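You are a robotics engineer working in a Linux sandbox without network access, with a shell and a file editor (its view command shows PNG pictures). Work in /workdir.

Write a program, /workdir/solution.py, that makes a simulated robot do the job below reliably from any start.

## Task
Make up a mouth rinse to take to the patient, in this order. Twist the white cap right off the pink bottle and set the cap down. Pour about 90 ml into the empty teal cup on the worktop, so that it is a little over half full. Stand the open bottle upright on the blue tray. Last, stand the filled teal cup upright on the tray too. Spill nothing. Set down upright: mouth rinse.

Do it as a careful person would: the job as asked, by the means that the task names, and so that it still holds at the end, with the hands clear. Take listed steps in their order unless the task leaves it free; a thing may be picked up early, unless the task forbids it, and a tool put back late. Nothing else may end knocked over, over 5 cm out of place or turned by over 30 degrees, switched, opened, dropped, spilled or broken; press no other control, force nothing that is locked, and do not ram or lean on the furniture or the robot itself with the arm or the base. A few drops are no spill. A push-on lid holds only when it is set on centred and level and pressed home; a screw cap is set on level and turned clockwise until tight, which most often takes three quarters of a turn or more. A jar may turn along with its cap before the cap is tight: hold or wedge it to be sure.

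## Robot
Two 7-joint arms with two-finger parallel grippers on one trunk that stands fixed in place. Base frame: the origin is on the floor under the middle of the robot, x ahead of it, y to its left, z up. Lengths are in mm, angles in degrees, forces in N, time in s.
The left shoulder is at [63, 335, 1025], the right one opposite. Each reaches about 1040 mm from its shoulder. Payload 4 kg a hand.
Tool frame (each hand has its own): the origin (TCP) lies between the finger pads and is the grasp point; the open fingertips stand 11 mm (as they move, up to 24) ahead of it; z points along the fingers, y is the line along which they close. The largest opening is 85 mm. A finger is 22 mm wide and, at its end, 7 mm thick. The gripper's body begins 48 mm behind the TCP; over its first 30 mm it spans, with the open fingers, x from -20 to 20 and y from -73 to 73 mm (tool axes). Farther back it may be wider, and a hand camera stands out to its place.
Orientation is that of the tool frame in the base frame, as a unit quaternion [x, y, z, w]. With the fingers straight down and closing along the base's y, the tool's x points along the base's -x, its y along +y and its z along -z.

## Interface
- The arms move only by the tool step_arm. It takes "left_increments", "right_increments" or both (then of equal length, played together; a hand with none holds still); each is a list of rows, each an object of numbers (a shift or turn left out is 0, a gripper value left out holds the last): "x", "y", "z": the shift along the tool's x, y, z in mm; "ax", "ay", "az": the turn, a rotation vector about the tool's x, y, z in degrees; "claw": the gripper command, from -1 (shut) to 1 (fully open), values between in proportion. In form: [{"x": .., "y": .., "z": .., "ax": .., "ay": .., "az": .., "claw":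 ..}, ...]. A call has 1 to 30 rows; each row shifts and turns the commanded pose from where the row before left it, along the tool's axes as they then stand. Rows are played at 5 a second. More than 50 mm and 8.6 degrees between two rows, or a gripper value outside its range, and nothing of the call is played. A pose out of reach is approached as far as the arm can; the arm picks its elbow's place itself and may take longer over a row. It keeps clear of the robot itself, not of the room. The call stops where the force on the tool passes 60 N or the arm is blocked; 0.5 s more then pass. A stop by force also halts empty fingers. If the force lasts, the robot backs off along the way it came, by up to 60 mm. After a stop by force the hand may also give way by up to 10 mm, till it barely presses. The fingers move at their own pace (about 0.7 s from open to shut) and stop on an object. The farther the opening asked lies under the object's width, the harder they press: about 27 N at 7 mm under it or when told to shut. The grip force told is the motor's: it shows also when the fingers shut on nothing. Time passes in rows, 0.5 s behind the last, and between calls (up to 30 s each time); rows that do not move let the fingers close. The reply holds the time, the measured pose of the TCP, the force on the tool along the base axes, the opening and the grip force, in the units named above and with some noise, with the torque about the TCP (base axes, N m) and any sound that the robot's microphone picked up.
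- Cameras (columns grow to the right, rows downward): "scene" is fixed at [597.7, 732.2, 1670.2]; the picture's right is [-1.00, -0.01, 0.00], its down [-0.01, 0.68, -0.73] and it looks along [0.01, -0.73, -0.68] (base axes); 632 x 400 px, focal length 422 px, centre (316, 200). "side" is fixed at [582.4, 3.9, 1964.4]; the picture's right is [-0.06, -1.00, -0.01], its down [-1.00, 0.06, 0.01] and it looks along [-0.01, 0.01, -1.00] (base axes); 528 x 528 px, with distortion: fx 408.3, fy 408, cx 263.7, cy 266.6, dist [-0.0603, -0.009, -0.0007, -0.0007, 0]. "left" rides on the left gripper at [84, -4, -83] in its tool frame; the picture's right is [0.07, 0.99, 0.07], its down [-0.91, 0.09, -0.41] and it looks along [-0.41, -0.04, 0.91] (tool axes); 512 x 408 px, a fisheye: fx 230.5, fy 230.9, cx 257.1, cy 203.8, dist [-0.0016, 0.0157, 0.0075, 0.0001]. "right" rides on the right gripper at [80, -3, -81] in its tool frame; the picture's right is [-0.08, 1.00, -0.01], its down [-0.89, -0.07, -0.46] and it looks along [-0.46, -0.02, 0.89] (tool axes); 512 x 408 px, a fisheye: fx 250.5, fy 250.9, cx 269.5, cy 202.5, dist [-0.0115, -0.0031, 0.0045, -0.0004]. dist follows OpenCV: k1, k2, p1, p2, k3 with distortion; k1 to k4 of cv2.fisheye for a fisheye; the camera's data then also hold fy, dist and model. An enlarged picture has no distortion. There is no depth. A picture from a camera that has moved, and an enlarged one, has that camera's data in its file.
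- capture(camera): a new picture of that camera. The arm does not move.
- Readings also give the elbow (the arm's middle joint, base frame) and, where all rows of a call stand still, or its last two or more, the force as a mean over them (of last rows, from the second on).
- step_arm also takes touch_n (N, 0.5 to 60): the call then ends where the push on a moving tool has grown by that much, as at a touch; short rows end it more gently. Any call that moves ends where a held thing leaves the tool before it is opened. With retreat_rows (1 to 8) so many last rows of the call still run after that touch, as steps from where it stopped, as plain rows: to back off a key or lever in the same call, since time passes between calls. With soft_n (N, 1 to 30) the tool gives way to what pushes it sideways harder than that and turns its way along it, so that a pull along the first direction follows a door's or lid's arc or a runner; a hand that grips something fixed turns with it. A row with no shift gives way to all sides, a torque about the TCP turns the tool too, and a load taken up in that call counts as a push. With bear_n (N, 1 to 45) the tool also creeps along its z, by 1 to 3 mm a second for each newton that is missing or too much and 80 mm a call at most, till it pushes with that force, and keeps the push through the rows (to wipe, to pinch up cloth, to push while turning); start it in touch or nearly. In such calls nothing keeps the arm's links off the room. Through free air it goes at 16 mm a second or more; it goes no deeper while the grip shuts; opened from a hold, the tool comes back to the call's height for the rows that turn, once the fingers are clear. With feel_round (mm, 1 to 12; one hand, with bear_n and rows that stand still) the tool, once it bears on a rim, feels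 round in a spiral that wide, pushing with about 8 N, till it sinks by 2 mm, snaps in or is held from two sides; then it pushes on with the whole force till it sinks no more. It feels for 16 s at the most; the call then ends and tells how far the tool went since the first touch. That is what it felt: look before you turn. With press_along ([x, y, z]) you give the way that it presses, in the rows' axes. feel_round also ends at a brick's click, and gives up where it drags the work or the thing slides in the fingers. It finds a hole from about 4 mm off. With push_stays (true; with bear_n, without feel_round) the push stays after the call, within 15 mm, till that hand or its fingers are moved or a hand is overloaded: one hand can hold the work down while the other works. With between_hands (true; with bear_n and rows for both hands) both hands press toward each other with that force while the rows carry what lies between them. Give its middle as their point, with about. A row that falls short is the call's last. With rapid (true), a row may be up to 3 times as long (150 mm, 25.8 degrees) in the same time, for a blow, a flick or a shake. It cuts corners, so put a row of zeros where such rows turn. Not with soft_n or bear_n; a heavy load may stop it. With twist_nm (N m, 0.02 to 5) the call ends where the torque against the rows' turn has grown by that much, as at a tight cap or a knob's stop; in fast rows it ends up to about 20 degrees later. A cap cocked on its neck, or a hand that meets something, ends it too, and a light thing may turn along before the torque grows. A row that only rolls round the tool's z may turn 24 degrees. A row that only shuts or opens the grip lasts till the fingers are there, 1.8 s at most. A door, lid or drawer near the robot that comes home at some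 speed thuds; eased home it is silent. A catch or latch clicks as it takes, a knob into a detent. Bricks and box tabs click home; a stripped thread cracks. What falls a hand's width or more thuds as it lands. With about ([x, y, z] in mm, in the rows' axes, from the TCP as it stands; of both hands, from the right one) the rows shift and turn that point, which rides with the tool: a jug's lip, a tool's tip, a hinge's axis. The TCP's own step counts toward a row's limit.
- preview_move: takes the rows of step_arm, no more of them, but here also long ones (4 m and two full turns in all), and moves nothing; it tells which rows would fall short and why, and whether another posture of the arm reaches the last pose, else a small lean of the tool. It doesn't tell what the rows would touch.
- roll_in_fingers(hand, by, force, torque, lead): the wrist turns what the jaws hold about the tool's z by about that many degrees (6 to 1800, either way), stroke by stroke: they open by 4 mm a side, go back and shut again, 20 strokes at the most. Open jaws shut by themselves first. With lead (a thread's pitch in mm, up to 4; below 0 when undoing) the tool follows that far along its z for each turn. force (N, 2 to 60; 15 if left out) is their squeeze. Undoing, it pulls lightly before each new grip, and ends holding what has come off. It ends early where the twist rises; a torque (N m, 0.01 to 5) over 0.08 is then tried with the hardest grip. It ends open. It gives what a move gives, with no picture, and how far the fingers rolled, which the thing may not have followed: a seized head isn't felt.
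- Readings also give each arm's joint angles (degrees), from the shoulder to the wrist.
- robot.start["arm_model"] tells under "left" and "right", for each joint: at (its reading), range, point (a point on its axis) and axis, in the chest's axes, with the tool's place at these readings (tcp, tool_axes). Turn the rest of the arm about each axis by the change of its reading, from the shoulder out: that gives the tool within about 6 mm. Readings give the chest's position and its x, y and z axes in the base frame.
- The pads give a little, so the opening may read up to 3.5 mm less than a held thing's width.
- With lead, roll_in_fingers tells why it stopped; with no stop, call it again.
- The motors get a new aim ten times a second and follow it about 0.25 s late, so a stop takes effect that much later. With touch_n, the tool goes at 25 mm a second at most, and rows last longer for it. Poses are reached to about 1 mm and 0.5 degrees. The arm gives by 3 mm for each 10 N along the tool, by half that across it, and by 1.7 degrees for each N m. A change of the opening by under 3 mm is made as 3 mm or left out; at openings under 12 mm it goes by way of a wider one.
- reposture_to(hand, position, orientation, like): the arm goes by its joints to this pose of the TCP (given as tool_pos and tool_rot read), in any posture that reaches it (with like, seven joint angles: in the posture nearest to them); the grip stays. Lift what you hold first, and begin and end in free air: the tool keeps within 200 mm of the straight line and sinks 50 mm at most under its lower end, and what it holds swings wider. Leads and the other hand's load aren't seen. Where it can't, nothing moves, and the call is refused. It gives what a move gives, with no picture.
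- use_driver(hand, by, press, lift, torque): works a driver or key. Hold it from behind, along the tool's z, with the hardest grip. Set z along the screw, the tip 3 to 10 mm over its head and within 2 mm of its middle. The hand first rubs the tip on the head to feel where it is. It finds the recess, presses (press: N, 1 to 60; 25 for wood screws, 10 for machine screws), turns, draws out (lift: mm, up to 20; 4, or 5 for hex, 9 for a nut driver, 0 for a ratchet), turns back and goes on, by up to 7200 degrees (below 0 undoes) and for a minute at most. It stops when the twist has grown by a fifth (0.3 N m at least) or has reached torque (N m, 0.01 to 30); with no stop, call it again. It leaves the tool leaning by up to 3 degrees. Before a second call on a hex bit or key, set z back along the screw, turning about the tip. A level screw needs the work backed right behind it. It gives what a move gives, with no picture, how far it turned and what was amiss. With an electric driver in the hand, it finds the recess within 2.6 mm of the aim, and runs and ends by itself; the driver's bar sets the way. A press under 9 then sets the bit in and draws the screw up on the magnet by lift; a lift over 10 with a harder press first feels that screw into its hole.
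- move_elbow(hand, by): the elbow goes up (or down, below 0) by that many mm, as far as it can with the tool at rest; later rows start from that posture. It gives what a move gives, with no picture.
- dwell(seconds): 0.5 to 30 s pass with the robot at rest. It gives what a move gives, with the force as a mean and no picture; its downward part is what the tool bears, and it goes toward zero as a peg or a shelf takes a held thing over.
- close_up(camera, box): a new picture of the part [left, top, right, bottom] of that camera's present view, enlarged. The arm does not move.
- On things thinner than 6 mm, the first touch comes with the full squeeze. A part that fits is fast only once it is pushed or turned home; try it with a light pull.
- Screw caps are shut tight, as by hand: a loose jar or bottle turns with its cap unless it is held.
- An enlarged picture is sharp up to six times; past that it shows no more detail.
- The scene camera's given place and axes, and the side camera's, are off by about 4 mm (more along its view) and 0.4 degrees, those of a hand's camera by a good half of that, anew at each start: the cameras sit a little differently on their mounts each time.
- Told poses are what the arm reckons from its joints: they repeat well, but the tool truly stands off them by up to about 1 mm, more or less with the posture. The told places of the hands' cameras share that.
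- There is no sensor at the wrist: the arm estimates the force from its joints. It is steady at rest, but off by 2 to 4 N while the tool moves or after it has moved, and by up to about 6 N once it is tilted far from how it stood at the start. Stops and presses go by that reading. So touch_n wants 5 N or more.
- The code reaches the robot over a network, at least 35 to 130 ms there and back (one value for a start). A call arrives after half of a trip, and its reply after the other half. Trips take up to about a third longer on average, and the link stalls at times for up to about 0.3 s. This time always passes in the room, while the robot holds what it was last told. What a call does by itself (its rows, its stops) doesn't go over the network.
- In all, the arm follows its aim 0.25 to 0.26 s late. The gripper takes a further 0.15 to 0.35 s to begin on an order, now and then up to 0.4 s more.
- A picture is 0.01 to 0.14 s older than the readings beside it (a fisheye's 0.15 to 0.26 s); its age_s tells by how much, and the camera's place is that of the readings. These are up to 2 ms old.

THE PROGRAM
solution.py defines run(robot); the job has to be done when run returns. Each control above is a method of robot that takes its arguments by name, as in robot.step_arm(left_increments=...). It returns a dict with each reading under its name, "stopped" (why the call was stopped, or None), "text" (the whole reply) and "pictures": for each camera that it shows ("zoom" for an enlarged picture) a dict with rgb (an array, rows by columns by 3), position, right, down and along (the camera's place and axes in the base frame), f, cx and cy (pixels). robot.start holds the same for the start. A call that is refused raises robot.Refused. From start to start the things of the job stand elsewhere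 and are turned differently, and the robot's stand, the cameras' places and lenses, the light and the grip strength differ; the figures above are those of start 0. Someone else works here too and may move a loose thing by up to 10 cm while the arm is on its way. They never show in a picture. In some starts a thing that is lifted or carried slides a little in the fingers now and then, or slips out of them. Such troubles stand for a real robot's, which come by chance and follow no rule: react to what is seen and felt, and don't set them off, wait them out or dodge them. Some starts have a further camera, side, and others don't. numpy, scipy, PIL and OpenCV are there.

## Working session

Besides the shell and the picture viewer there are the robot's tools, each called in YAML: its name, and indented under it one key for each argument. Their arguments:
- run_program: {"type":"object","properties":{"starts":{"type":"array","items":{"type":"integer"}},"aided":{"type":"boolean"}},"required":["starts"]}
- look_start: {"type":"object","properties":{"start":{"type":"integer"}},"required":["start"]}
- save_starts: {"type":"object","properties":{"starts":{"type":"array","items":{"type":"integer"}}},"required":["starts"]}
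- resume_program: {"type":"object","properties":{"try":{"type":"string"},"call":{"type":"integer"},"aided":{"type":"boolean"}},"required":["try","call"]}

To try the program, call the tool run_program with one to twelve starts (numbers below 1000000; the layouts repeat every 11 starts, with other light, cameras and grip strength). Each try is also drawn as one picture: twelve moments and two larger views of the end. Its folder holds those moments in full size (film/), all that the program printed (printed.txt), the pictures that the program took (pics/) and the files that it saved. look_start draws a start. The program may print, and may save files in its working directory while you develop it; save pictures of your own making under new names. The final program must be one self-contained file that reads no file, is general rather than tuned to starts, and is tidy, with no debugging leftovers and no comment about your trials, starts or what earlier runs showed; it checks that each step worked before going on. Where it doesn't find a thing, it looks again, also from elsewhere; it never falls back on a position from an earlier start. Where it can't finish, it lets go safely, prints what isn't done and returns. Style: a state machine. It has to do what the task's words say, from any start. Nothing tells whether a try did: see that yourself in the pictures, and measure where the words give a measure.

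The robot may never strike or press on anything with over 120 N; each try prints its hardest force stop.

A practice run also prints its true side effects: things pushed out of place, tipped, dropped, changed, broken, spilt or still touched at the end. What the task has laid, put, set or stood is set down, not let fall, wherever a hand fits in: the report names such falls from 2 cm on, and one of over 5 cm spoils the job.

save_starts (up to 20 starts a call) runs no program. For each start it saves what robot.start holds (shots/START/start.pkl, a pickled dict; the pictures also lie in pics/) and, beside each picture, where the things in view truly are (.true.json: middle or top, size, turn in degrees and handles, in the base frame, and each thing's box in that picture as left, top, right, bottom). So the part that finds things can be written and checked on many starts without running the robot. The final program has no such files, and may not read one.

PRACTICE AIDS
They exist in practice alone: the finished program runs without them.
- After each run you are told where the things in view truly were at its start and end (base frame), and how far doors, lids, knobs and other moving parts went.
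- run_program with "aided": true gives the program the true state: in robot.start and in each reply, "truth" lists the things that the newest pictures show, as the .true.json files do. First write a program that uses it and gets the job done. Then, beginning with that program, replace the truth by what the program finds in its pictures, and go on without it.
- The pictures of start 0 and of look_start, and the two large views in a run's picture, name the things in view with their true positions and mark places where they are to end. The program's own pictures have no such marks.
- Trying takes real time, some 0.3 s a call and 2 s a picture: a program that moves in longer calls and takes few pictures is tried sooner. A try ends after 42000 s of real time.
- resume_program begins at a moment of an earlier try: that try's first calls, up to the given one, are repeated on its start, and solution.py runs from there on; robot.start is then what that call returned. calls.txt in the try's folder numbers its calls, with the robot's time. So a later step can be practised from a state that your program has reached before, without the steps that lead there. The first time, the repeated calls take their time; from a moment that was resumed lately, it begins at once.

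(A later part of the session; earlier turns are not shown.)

View /workdir/runs/044_start30/film.png

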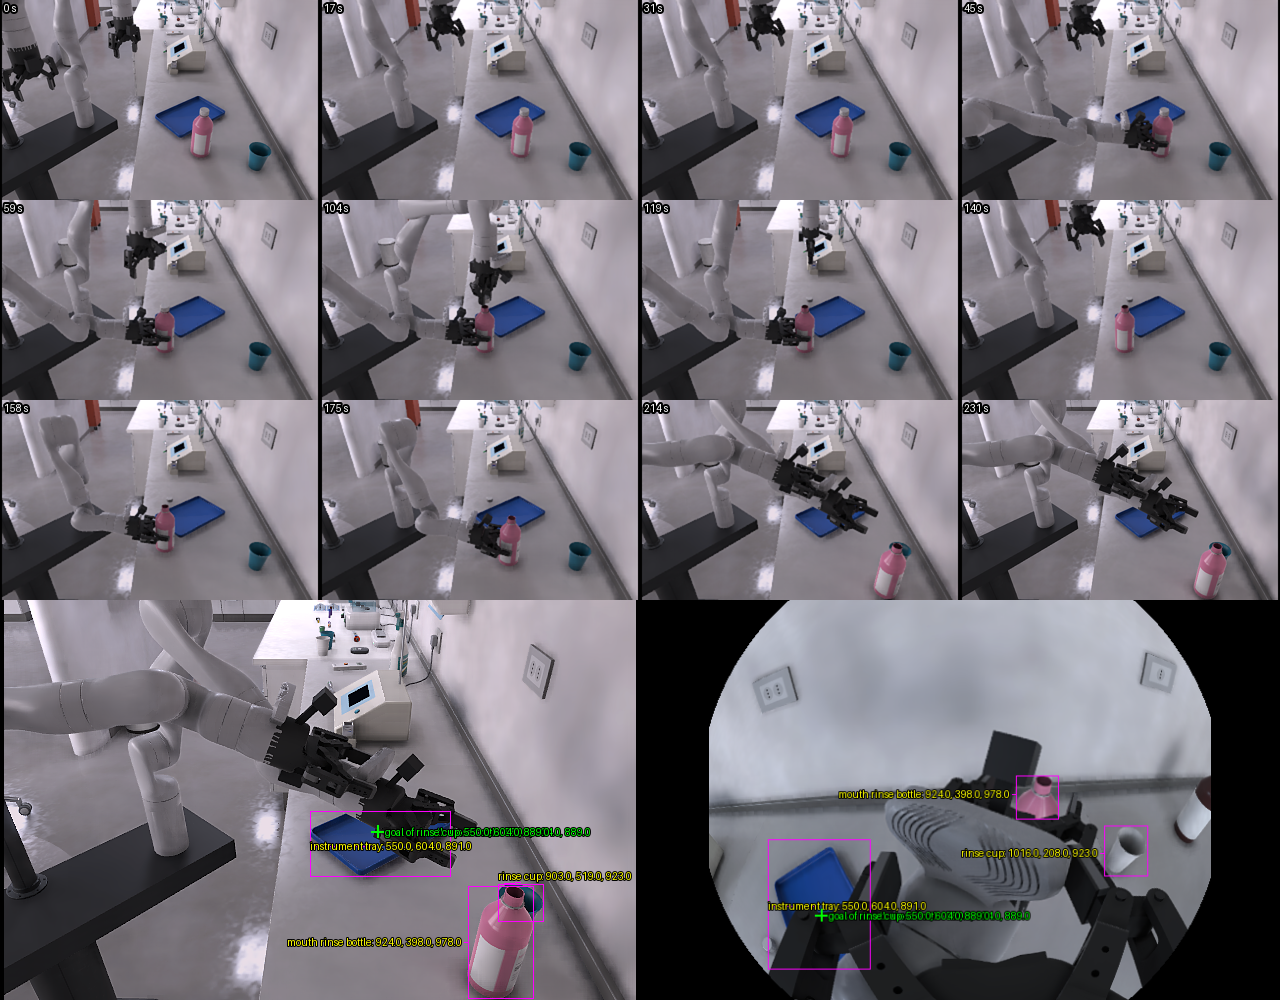

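```bash
cd /workdir && cat replay.py; cat src/d_plan.py
```

```text
"""replay(run, upto=None, cur=False) -> (job, namespace): re-runs a try offline from its replies.pkl up to a call"""
import pickle,glob,cv2,numpy as np
class End(BaseException): pass
class Fake:
    class Refused(Exception): pass
    def __init__(s,run,upto):
        s.start,s.rec=pickle.load(open(f'{run}/replies.pkl','rb')); s.i=0; s.upto=upto or len(s.rec)
        n=sum(len(r['pictures']) for _,_,r in s.rec); s.files=[f for f in sorted(glob.glob(f'{run}/pics/*.png')) if '/000_' not in f][:n]; s.k=0
    def __getattr__(s,name):
        def f(**k):
            while s.i<s.upto and s.rec[s.i][2].get('dev'): s.k+=len(s.rec[s.i][2]['pictures']); s.i+=1
            if s.i>=s.upto: raise End()
            c,a,r=s.rec[s.i]
            if c!=name or a.get('camera')!=k.get('camera'): print('diverged at',s.i,c,name); raise End()
            s.i+=1
            for p in r['pictures'].values(): s.file=s.files[s.k]; p['rgb']=cv2.imread(s.file)[:,:,::-1].copy(); s.k+=1; s.pic=p
            return r
        return f
def source(): return '\n'.join(open(f).read() for f in sorted(glob.glob('/workdir/src/*.py')))
def replay(run,upto=None,cur=False):
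    run=glob.glob(f'/workdir/runs/{run}')[0]; ns={}
    exec(open(f'{run}/solution.py').read().split('# ================= DEV')[0],ns)
    views=[]; look=ns['Worker'].look
    def spy(self,*a,**k):
        v=look(self,*a,**k)
        if v: v.file=self.rig.robot.file; v.call=self.rig.robot.i; views.append(v)
        return v
    ns['Worker'].look=spy; ns['views']=views
    job=ns['Job'](Fake(run,upto))
    try: job.run()
    except End: pass
    if cur:  # go on with the present sources
        exec(source(),ns)
        for o in (job,job.rig,job.scene,job.planner,*job.scene.things,*job.rig.arms.values(),*views): o.__class__=ns[type(o).__name__]
        for v in views:
            v.masks={}
            for k in('balanced','hsv','black','lit'): v.__dict__.pop(k,None)
    return job,ns

# ---------------------------------------------------------------- planning

# A grip is the tool's pose in the frame of the thing, whose x points the way the hand comes.
# (height over the foot, pitch, how far the thing's axis lies ahead of the TCP).
GRIPS = {"bottle": [(80, 10, 0), (108, 25, 0)], "cup": [(28, 28, 10)]}
PAD_TOP, CRADLE_RISE = 9.0, 37.0  # how far over the TCP the pads meet the cup; how far they rise to lift it
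WORKING_GRIP = 100.0  # the highest grip on the bottle that will do for uncapping and pouring
AZIMUTHS = np.arange(-110.0, 111, 10)
LIFTS = {14: 0, 29: 6, 120: 70}  # heights at which a thing may be carried, and what each costs
HOVER, BACK_OFF = 300.0, 80.0
ENOUGH, AMPLE = 3.0, 35.0
LIFTING_REACH, SETTING_STRAIN = 745.0, 55.0  # how far out the hand's weight may be to lift the bottle; more to set it down
TILTS = np.array([0, 12, 25, 38, 50, 56, 62, 68, 73, 78, 83, 88, 94, 100, 108.0])
TILT_OVER_CUP = 50.0
LIP_SHORT = 13.0  # how far short of the cup's middle the lip stays
CAP_GRIP, CAP_HOVER = 8.0, 32.0  # the TCP's height over the cap's top, and how far it starts above that
CAP_OPENING, CAP_SQUEEZE = 2 * CAP_RADIUS + 24, 6.5  # the opening round the cap; how far under its width to carry it
CAMERA_PLACE, CAMERA_DIP = np.array([82.0, 0, -82]), 25.0
LOOKOUTS = ((230, 58), (300, 56), (380, 52), (470, 47), (560, 43))  # distances and dips for looking into the cup

# Where a carried thing may end, the tool's poses from there on, and a test of what has to follow.
Goal = namedtuple("Goal", "score pose tail sequel")
Leg = namedtuple("Leg", "hand grip start joints route goal")
Visit = namedtuple("Visit", "hand joints poses")
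Hold = namedtuple("Hold", "hand thing grip")


def grips(thing):
    return [Pose(np.array([-ahead, 0, height * thing.scale]), aim(0, pitch))
            for height, pitch, ahead in GRIPS[thing.name]]


def skin(thing, step=30, sides=10):
    """Points on the surface of the bottle or the cup, as spheres without size in its own frame."""
    outline = np.vstack([BOTTLE_OUTLINE, NECK_OUTLINE]) if thing.name == "bottle" else CUP_OUTLINE
    heights = np.linspace(0, outline[-1, 1], int(outline[-1, 1] / step) + 2)
    radii = np.interp(np.maximum(heights, 6), outline[:, 1], outline[:, 0])
    points = [r * heading(a + 90) + z * UP for r, z in zip(radii, heights) for a in np.arange(sides) * 360 / sides]
    return np.insert(thing.scale * np.array(points), 3, 0, axis=1)


def best_few(scores, poses, count, apart=(55, 25)):
    """Indices of the best poses of a stack, leaving out those much like a better one."""
    scores, found = scores.copy(), []
    while len(found) < count and scores.size and np.isfinite(scores.max()):
        found.append(np.unravel_index(np.argmax(scores), scores.shape))
        alike = poses.R[..., 0] @ poses.R[found[-1]][:, 0] > np.cos(np.radians(apart[1]))
        scores[alike & (flat_distance(poses.p, poses.p[found[-1]]) < apart[0])] = -np.inf
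    return found


@contextmanager
def supposing(thing, foot):
    """Plan as if the thing stood elsewhere."""
    true_foot, thing.foot = thing.foot, foot
    try:
        yield
    finally:
        thing.foot = true_foot


class Planner:
    """Chooses hands, places and paths. Whichever hand has no part in a step waits at its rest pose."""

    def __init__(self, scene, arms):
        self.scene, self.arms = scene, arms
        self.rest = {hand: Pose(np.array([400, 400 * SIDE[hand], 1240.0]), aim(-15 * SIDE[hand], 52)) for hand in HANDS}
        self.rest_joints = {hand: next(arms[hand].postures(self.rest[hand])) for hand in HANDS}
        self.resting = {hand: arms[hand].body(self.rest_joints[hand]) for hand in HANDS}

    # -- tests

    def room(self, hand, pose, ignore=(), other=None):
        """A quick measure, up to AMPLE, of how freely the arm stands at a stack of tool poses."""
        spheres, ease = self.arms[hand].sketch(pose)
        other = self.resting[OTHER[hand]] if other is None else other
        return np.min([self.scene.clearance(spheres, ignore), spacing(spheres, other) - 10, ease,
                       np.full(ease.shape, AMPLE)], axis=0)

    def strain(self, hand, thing, pose):
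        """How far a stack of tool poses lies beyond the reach at which the shoulder still lifts the thing."""
        arm = self.arms[hand]
        lever = flat_distance(pose.p - 2 / 3 * arm.hand * pose.R[..., 2], arm.shoulder)
        return np.maximum(lever - LIFTING_REACH, 0) * (thing is self.scene.bottle)

    def clear(self, hand, joints, ignore, other):
        body = self.arms[hand].body(joints)
        other = self.resting[OTHER[hand]] if other is None else other
        return spacing(body, other) > 5 and (self.scene.inward is None or self.scene.clearance(body, ignore) > 0)

    def follow(self, hand, joints, poses, ignore=(), other=None):
        """The joints at each of the poses when the tool goes through them in straight lines; None if it can't."""
        arm, trail = self.arms[hand], []
        for pose in poses:
            for step in interpolate(arm.pose(joints), [pose], 35, 9):
                reached = arm.solve(step, joints)
                if reached is None or np.abs(reached - joints).max() > 35 or not self.clear(hand, reached, ignore, other):
                    return None
                joints = reached
            trail.append(joints)
        return trail

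    def swing(self, hand, joints, goal, other):
        """Postures to pass on the way by the joints from one posture to another; None if no way is free."""
        raised = [np.array([0, -back, 0, 0, 0, 0, 0]) + (joints + goal) / 2 for back in (15, 30)]
        rest = self.rest_joints[hand]
        for stops in ([], raised[:1], raised[1:], [rest], [np.array([goal[0], *rest[1:]])], [np.array([joints[0], *rest[1:]])]):
            way = [joints, *stops, goal]
            if all(self.clear(hand, between, (), other)
                   for a, b in zip(way, way[1:]) for between in np.linspace(a, b, 16)[1:]):
                return stops
        return None

    def visit(self, hand, poses, ignore=(), other=None):
        """A posture at the first pose from which the hand can go through the others."""
        for joints in self.arms[hand].postures(poses[0]):
            if self.follow(hand, joints, poses, ignore, other):
                return Visit(hand, joints, poses)
        return None

    # -- taking, carrying and setting down

    def hover(self, pose):
        return Pose(np.maximum(pose.p, (-np.inf, -np.inf, self.scene.top + HOVER)), pose.R)

    def way_in(self, grasp):
        """Above, just before and at a grasp; the hand leaves the same way."""
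        before = shifted(grasp, 8 * UP - BACK_OFF * grasp.R[..., 2])
        return [self.hover(before), before, grasp]

    def way_out(self, hand, pose, other):
        """From wherever the empty hand is to over the things."""
        around = [thing for thing in (self.scene.bottle, self.scene.cup) if flat_distance(thing.foot, pose.p) < 65]
        hover, before, _ = self.way_in(pose)
        inward = 100 * unit((self.arms[hand].shoulder - pose.p) * (1, 1, 0))
        ways = [[before, hover], [before, shifted(hover, inward)], [self.hover(pose)]]
        for way in ways if around else ways[::-1]:
            if self.follow(hand, self.arms[hand].joints, way, around, other):
                return way
        return ways[0]

    def outlook(self, hand):
        """A visit over the front edge from which the camera sees what stands beyond the things on its side."""
        scene = self.scene
        along = SIDE[hand] * np.cross(UP, scene.inward)
        wanted = max(thing.foot @ along + thing.radius for thing in scene.things) + 30
        wanted = min(max(wanted, self.rest[hand].p @ along + 150), wanted + 400)
        for offset in wanted - np.arange(0, 500, 40):
            pose = Pose((scene.front + 20) * scene.inward + offset * along + (scene.top + HOVER + 50) * UP,
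                        aim(azimuth_of(scene.inward) - 15 * SIDE[hand], 48))
            visit = self.room(hand, pose) > 25 and self.visit(hand, [pose])
            if visit:
                return visit
        return None

    def stands(self, hand, thing, grip, feet):
        """Scores and poses for taking or leaving the thing at these places, from all sides."""
        poses = standing(np.reshape(feet, (-1, 1, 3)), AZIMUTHS)
        hover, before, grasp = self.way_in(compose(poses, grip))
        between = Pose((before.p + grasp.p) / 2, grasp.R)
        room = np.min([self.room(hand, pose, [thing]) for pose in (hover, before, between, grasp)], axis=0)
        outward = unit((poses.p - self.arms[hand].shoulder) * (1, 1, 0))
        askew = np.degrees(np.arccos(np.clip((outward * poses.R[..., 0]).sum(axis=-1), -1, 1)))
        return np.where(room > ENOUGH, room - 0.15 * askew - 0.3 * self.strain(hand, thing, grasp), -np.inf), poses

    def set_downs(self, hand, thing, grip, feet, merit, sequel=None):
        scores, poses = self.stands(hand, thing, grip, feet)
        scores += (merit - 0.04 * flat_distance(feet, thing.foot))[:, None]
        scores[self.strain(hand, thing, compose(poses, grip)) > SETTING_STRAIN] = -np.inf
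        chosen = [(scores[i], Pose(poses.p[i], poses.R[i])) for i in best_few(scores, poses, 8)]
        return [Goal(score, pose, self.way_in(compose(pose, grip))[::-1], sequel) for score, pose in chosen]

    def route(self, hand, thing, grip, start, end):
        """A cost and the thing's poses on a low way from start to end, straight or round one corner.

        What stands too far out to be lifted is drawn nearer as it rises.
        """
        scene, load = self.scene, skin(thing, 45, 8)
        first = azimuth_of(start.R[:, 0])
        swing = (azimuth_of(end.R[:, 0]) - first + 180) % 360 - 180
        if flat_distance(start.p, end.p) < 5 and abs(swing) < 2:
            return 0.0, []
        nearer = unit((self.arms[hand].shoulder - start.p) * (1, 1, 0))
        start = shifted(start, self.strain(hand, thing, compose(start, grip)) * nearer)
        corners = np.vstack([(start.p + end.p) / 2, MAP[::11, ::11].reshape(-1, 3)])
        detours = flat_distance(corners, start.p) + flat_distance(corners, end.p) - flat_distance(start.p, end.p)
        keep = (detours < 450) & ((scene.inside_edges(corners) > 30) | (detours < 1))
        corners, detours = corners[keep], detours[keep]
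        halfway = first + swing / 2 + np.array([0, -30, 30])[:, None]
        parts = np.linspace(0, 1, 11)[:, None, None]
        least, best = np.inf, None
        for (lift, risk), straight in itertools.product(LIFTS.items(), (True, False)):
            count = 1 if straight else len(corners)
            if least < risk + (0 if straight else 8):
                continue
            feet = np.vstack([start.p, end.p, corners[:count]]) * (1, 1, 0) + (scene.top + lift) * UP
            room = 22.0
            for foot, azimuth in zip(feet, (first, first + swing)):
                poses = standing(foot + parts[..., None] * (feet[2:] - foot), azimuth + parts * (halfway - azimuth))
                gaps = np.minimum(self.room(hand, compose(poses, grip), [thing]),
                                  scene.clearance(placed(load, poses), [thing]))
                room = np.minimum(room, gaps[1:].min(axis=0))
            costs = np.where(room > ENOUGH, risk + 1.5 * (22 - room) + 0.06 * detours[:count] + [[0], [4], [4]], np.inf)
            costs += self.strain(hand, thing, compose(standing(feet[2:], halfway), grip))
            if costs.min() < least:
                i, j = np.unravel_index(np.argmin(costs), costs.shape)
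                corner = [standing(feet[2 + j], halfway[i, 0])] if i or j else []
                least, best = costs.min(), [Pose(feet[0], start.R), *corner, Pose(feet[1], end.R)]
        return least, best

    def viable(self, hand, thing, goal):
        """Whether the hand can do its part at a goal, and what has to follow there can follow."""
        for joints in self.arms[hand].postures(goal.tail[0]):
            trail = self.follow(hand, joints, goal.tail, [thing])
            if trail:
                return goal.sequel is None or bool(goal.sequel(goal, trail))
        return False

    def leg(self, thing, goals, hold=None):
        """How one hand brings the thing to one of goals(hand, grip), with the hold that it has, if any."""
        options = []
        for hand, grip in [(hold.hand, hold.grip)] if hold else itertools.product(HANDS, grips(thing)):
            if hold:
                starts = [(0, standing(thing.foot, azimuth_of(thing.R[:, 0])))]
            else:
                scores, poses = self.stands(hand, thing, grip, thing.foot)
                starts = [(scores[i] - 0.7 * grip.p[2], Pose(poses.p[i], poses.R[i]))
                          for i in best_few(scores, poses, 3, (1, 5))]
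            for goal, (score, start) in itertools.product(goals(hand, grip) if starts else [], starts):
                twist = np.degrees(Rotation.from_matrix(start.R.T @ goal.pose.R).magnitude())
                options.append((score + goal.score - 0.05 * twist, hand, grip, start, goal))
        best, most, tries, viable = None, -np.inf, 0, {}
        for score, hand, grip, start, goal in sorted(options, key=lambda option: -option[0]):
            if score <= most or tries >= (6 if best else 12):
                break
            if id(goal) not in viable:
                viable[id(goal)] = self.viable(hand, thing, goal)
            if not viable[id(goal)]:
                continue
            tries += 1
            cost, route = self.route(hand, thing, grip, start, goal.pose)
            if score - cost <= most:
                continue
            poses = [] if hold else self.way_in(compose(start, grip))
            poses += [compose(pose, grip) for pose in route] + goal.tail
            for joints in [self.arms[hand].joints] if hold else self.arms[hand].postures(poses[0]):
                trail = self.follow(hand, joints, poses, [thing])
                if trail and (goal.sequel is None or goal.sequel(goal, trail[-len(goal.tail):])):
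                    best, most = Leg(hand, grip, start, joints, route, goal), score - cost
                    break
        return best

    def free_spots(self, radius, ignore=()):
        """Bare places on the worktop, with a merit for the room round them."""
        scene = self.scene
        spots = MAP[::6, ::6].reshape(-1, 3) + scene.top * UP
        spots = spots[(scene.inside_edges(spots) > radius + 25) & (scene.tray.outside(spots) > radius + 20)]
        room = scene.clearance(np.insert(spots + 60 * UP, 3, 0, axis=1)[:, None], ignore) - radius
        if scene.cap is not None:
            room = np.minimum(room, flat_distance(spots, scene.cap) - radius)
        return spots[room > 45], 0.15 * np.minimum(room[room > 45] - 130, 0)

    def reaches(self, thing, goals):
        """Whether any of the goals would do, if only the thing could be brought there."""
        return any(self.viable(hand, thing, goal) for hand in HANDS for grip in grips(thing) for goal in goals(hand, grip))

    def relay(self, thing, onward, hold=None):
        """A leg to a place on the worktop that is handy for both hands and at which onward() holds."""
        @cache
        def leads_on(*foot):
            with supposing(thing, np.array(foot)):
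                return onward()

        def goals(hand, grip):
            return self.set_downs(hand, thing, grip, spots[best], merit[best], lambda goal, _: leads_on(*goal.pose.p))[:4]

        spots, merit = self.free_spots(thing.radius, [thing])
        merit -= 0.2 * np.max([flat_distance(spots, arm.shoulder) for arm in self.arms.values()], axis=0)
        best = np.argsort(-merit)[:60]
        return self.leg(thing, goals, hold)

    # -- uncapping

    def over(self, hand, tops):
        """Fingers straight down at these places, with the wrist in the middle of its turn."""
        outward = tops - self.arms[hand].shoulder
        azimuths = np.degrees(np.arctan2(outward[..., 1], outward[..., 0]))
        return compose(standing(tops, azimuths), Pose(CAP_GRIP * UP, aim(0, 90)))

    def uncapping(self, hand, holder):
        """How this hand comes down on the cap, given the spheres of the arm that holds the bottle."""
        bottle = self.scene.bottle
        on = self.over(hand, bottle.foot + bottle.height * UP)
        poses = [shifted(on, 100 * (UP - on.R[:, 0])), shifted(on, CAP_HOVER * UP), on]
        visit = self.visit(hand, poses, [bottle], holder)
        return visit and self.cap_way(hand, visit.joints, poses[1], holder) and visit

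    def fetching(self, place):
        """How a hand comes down on a cap that lies on the worktop."""
        for hand in sorted(HANDS, key=lambda hand: -SIDE[hand] * place[1]):
            on = self.over(hand, place + CAP_HEIGHT * UP)
            visit = self.visit(hand, [shifted(on, 200 * UP - 100 * on.R[:, 0]), shifted(on, 120 * UP), shifted(on, 20 * UP)])
            if visit:
                return visit
        return None

    def stations(self, hand, grip):
        """Goals where this hand holds the standing bottle and the other reaches its cap from above."""
        bottle, other = self.scene.bottle, OTHER[hand]

        def uncaps(goal, trail):
            with supposing(bottle, goal.pose.p):
                return self.uncapping(other, self.arms[hand].body(trail[0]))

        if grip.p[2] > WORKING_GRIP:
            return []
        spots, merit = self.free_spots(bottle.radius, [bottle])
        if self.scene.tray.outside(bottle.foot) > bottle.radius:
            spots, merit = np.vstack([spots, [*bottle.foot[:2], self.scene.top]]), np.append(merit, 5)
        room = self.room(other, self.over(other, spots + (bottle.height + CAP_HOVER) * UP), [bottle])
        keep = room > ENOUGH
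        merit += room + np.max([goal.score - 0.04 * flat_distance(spots, goal.pose.p) for goal in self.pourings(hand, grip)]
                               + [np.full(len(spots), -25)], axis=0)
        merit -= 0.2 * np.clip(flat_distance(self.scene.tray.foot, self.arms[hand].shoulder) - 850, 0, 100)
        return self.set_downs(hand, bottle, grip, spots[keep], merit[keep], uncaps) if keep.any() else []

    def cap_way(self, hand, joints, start, holder):
        """The tool's poses that take the cap from over the bottle down to a bare place."""
        spots, merit = self.free_spots(CAP_RADIUS + 10)
        down = self.over(hand, spots + CAP_HEIGHT * UP)
        high = Pose(down.p * (1, 1, 0) + start.p[2] * UP, down.R)
        room = np.minimum(self.room(hand, shifted(down, 20 * UP), (), holder), self.room(hand, high, (), holder))
        scores = (room + merit - 0.05 * flat_distance(spots, start.p) + 0.1 * np.minimum(self.scene.inside_edges(spots), 160)
                  + 0.08 * np.minimum(flat_distance(spots, self.scene.cup.foot), 280))
        for i in best_few(np.where(room > ENOUGH, scores, -np.inf), down, 8):
            poses = [Pose(high.p[i], high.R[i]), Pose(down.p[i], down.R[i])]
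            if self.follow(hand, joints, [poses[0], shifted(poses[1], 20 * UP)], (), holder):
                return poses
        return None

    # -- pouring

    def tilted(self, azimuth, side, tilts, grip):
        """The bottle's poses at these tilts: its lip comes over the cup and stays as low as it can."""
        bottle, cup = self.scene.bottle, self.scene.cup
        R = Rotation.from_rotvec(np.radians(side * tilts)[:, None] * heading(azimuth)).as_matrix() @ turn(UP, azimuth)
        short = LIP_SHORT + 100 * np.maximum(1 - tilts / TILT_OVER_CUP, 0)
        lip = bottle.scale * np.array([0, -side * MOUTH_RADIUS, BOTTLE_HEIGHT])
        poses = Pose(cup.foot + cup.height * UP - short[:, None] * side * heading(azimuth - 90) - R @ lip, R)
        spheres = np.concatenate([placed(skin(bottle, 2, 12), poses), placed(HAND, compose(poses, grip))], axis=1)
        beside = flat_distance(spheres[..., :3], cup.foot) - spheres[..., 3] - cup.radius
        floor = np.maximum(self.scene.ground(spheres) + 12, cup.foot[2] + cup.height + 6 - 8 * np.maximum(beside - 4, 0))
        rise = (floor + spheres[..., 3] - spheres[..., 2]).max(axis=1)
        return shifted(poses, rise[:, None] * UP), rise

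    def pourings(self, hand, grip):
        """Goals beside the cup from which this hand can pour while the other one watches."""
        bottle, cup, goals = self.scene.bottle, self.scene.cup, []

        def watched(goal, trail):
            return self.watch(hand, grip, goal.tail, trail)

        if grip.p[2] > WORKING_GRIP:
            return []
        for azimuth, side in itertools.product(AZIMUTHS, (1, -1)):
            askew = abs(azimuth - azimuth_of(cup.foot - 120 * side * heading(azimuth - 90) - self.arms[hand].shoulder))
            if askew > 60:
                continue
            poses, rise = self.tilted(azimuth, side, TILTS, grip)
            tool = compose(poses, grip)
            room = min(self.room(hand, tool, [bottle, cup]).min(), AMPLE - 2 * self.strain(hand, bottle, tool).max(),
                       self.scene.clearance(placed(skin(bottle), poses), [bottle, cup]).min())
            inside = self.scene.inside_edges(poses.p[0])
            lookouts = room > ENOUGH and inside > -60 and self.lookouts(OTHER[hand], poses, self.arms[hand].sketch(tool)[0])
            if lookouts:
                score = room + lookouts[0][0] - 0.2 * askew - 0.6 * np.interp(78, TILTS, rise) + 0.2 * min(inside - 35, 0)
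                goals.append(Goal(score, Pose(poses.p[0], poses.R[0]), list(map(Pose, *tool)), watched))
        return sorted(goals, key=lambda goal: -goal.score)[:10]

    def lookouts(self, hand, bottles, pourer):
        """Scores and tool poses for looking into the cup past the bottle's neck, clear of the pouring arm."""
        bottle, cup, found = self.scene.bottle, self.scene.cup, []
        swept = np.concatenate([placed(skin(bottle, 60, 6), bottles), pourer], axis=1)[::2].reshape(-1, 4)
        aside = np.arange(-120.0, 121, 10)
        ways = standing(cup.foot + cup.height * UP, azimuth_of(bottles.p[0] - cup.foot) + aside)
        for distance, dip in LOOKOUTS:
            R = aim(0, dip - CAMERA_DIP)
            poses = compose(ways, Pose(-distance * aim(0, dip)[:, 2] - R @ CAMERA_PLACE, R))
            room = np.minimum(self.room(hand, poses, [bottle], swept), self.room(hand, self.hover(poses), [bottle], swept))
            scores = np.where(room > 15, 0.5 * room - 0.1 * np.abs(np.abs(aside) - 55) - 0.08 * distance, -np.inf)
            found += [(scores[i], Pose(poses.p[i], poses.R[i])) for i in best_few(scores, poses, 2, (1000, 12))]
            if len(found) > 2:
                break
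        return sorted(found, key=lambda lookout: -lookout[0])

    def watch(self, pourer, grip, path, trail):
        """How the other hand gets its camera over the cup, given the pouring hand's poses and joints."""
        bottles = compose(Pose(*map(np.array, zip(*path))), inverse(grip))
        bodies = np.array([self.arms[pourer].body(joints) for joints in trail])
        for _, pose in self.lookouts(OTHER[pourer], bottles, bodies):
            visit = self.visit(OTHER[pourer], [self.hover(pose), pose], [self.scene.bottle], bodies.reshape(-1, 4))
            if visit:
                return visit
        return None

    # -- the tray

    def tray_spots(self, thing):
        tray = self.scene.tray
        spots = plane_grid(np.arange(-80, 81, 20), np.arange(-30, 31, 15), TRAY_FLOOR).reshape(-1, 3)
        spots = tray.foot + tray.scale * spots @ tray.R.T
        room = self.scene.clearance(np.insert(spots + 60 * UP, 3, 0, axis=1)[:, None], [thing]) - thing.radius
        merit = 0.5 * (np.minimum(-tray.outside(spots), 72) + np.minimum(room, 40))
        keep = (room > 12) & (self.scene.inside_edges(spots) > 30)
        return spots[keep], merit[keep]

    def can_stand(self, thing):
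        """Whether the ground under the thing is flat and free."""
        scene, place = self.scene, np.array([[*thing.foot[:2], self.scene.top + 60, 0]])
        return thing.radius < min(abs(scene.tray.outside(thing.foot) + 4) - 10, scene.inside_edges(thing.foot),
                                  scene.clearance(place, [thing]))

    def refuge(self, thing):
        """The thing upright over the nearest place where it can stand."""
        place = thing.foot
        if not self.can_stand(thing):
            spots = np.vstack([self.free_spots(thing.radius, [thing])[0], self.tray_spots(thing)[0]])
            place = spots[np.argmin(flat_distance(spots, place))]
        return standing(np.array([*place[:2], thing.foot[2]]), azimuth_of(thing.R[:, 0]))

    def cup_places(self, hand, grip):
        cup = self.scene.cup
        spots, merit = self.tray_spots(cup)
        return self.set_downs(hand, cup, grip, spots, merit) if len(spots) else []

    def bottle_places(self, hand, grip):
        """Goals on the tray that leave room to take the cup and a good place for it."""
        bottle, cup = self.scene.bottle, self.scene.cup
        spots, merit = self.tray_spots(bottle)
        merit[flat_distance(spots, self.scene.tray.foot) < 55] = -np.inf
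        for i in np.flatnonzero(np.isfinite(merit)):
            with supposing(bottle, spots[i]):
                taking = max(self.stands(other, cup, grips(cup)[0], cup.foot)[0].max() for other in HANDS)
                leaving = [goal.score for other in HANDS for goal in self.cup_places(other, grips(cup)[0])]
            merit[i] += taking + 1.5 * max(leaving, default=-np.inf)
        return self.set_downs(hand, bottle, grip, spots, merit) if len(spots) else []
```

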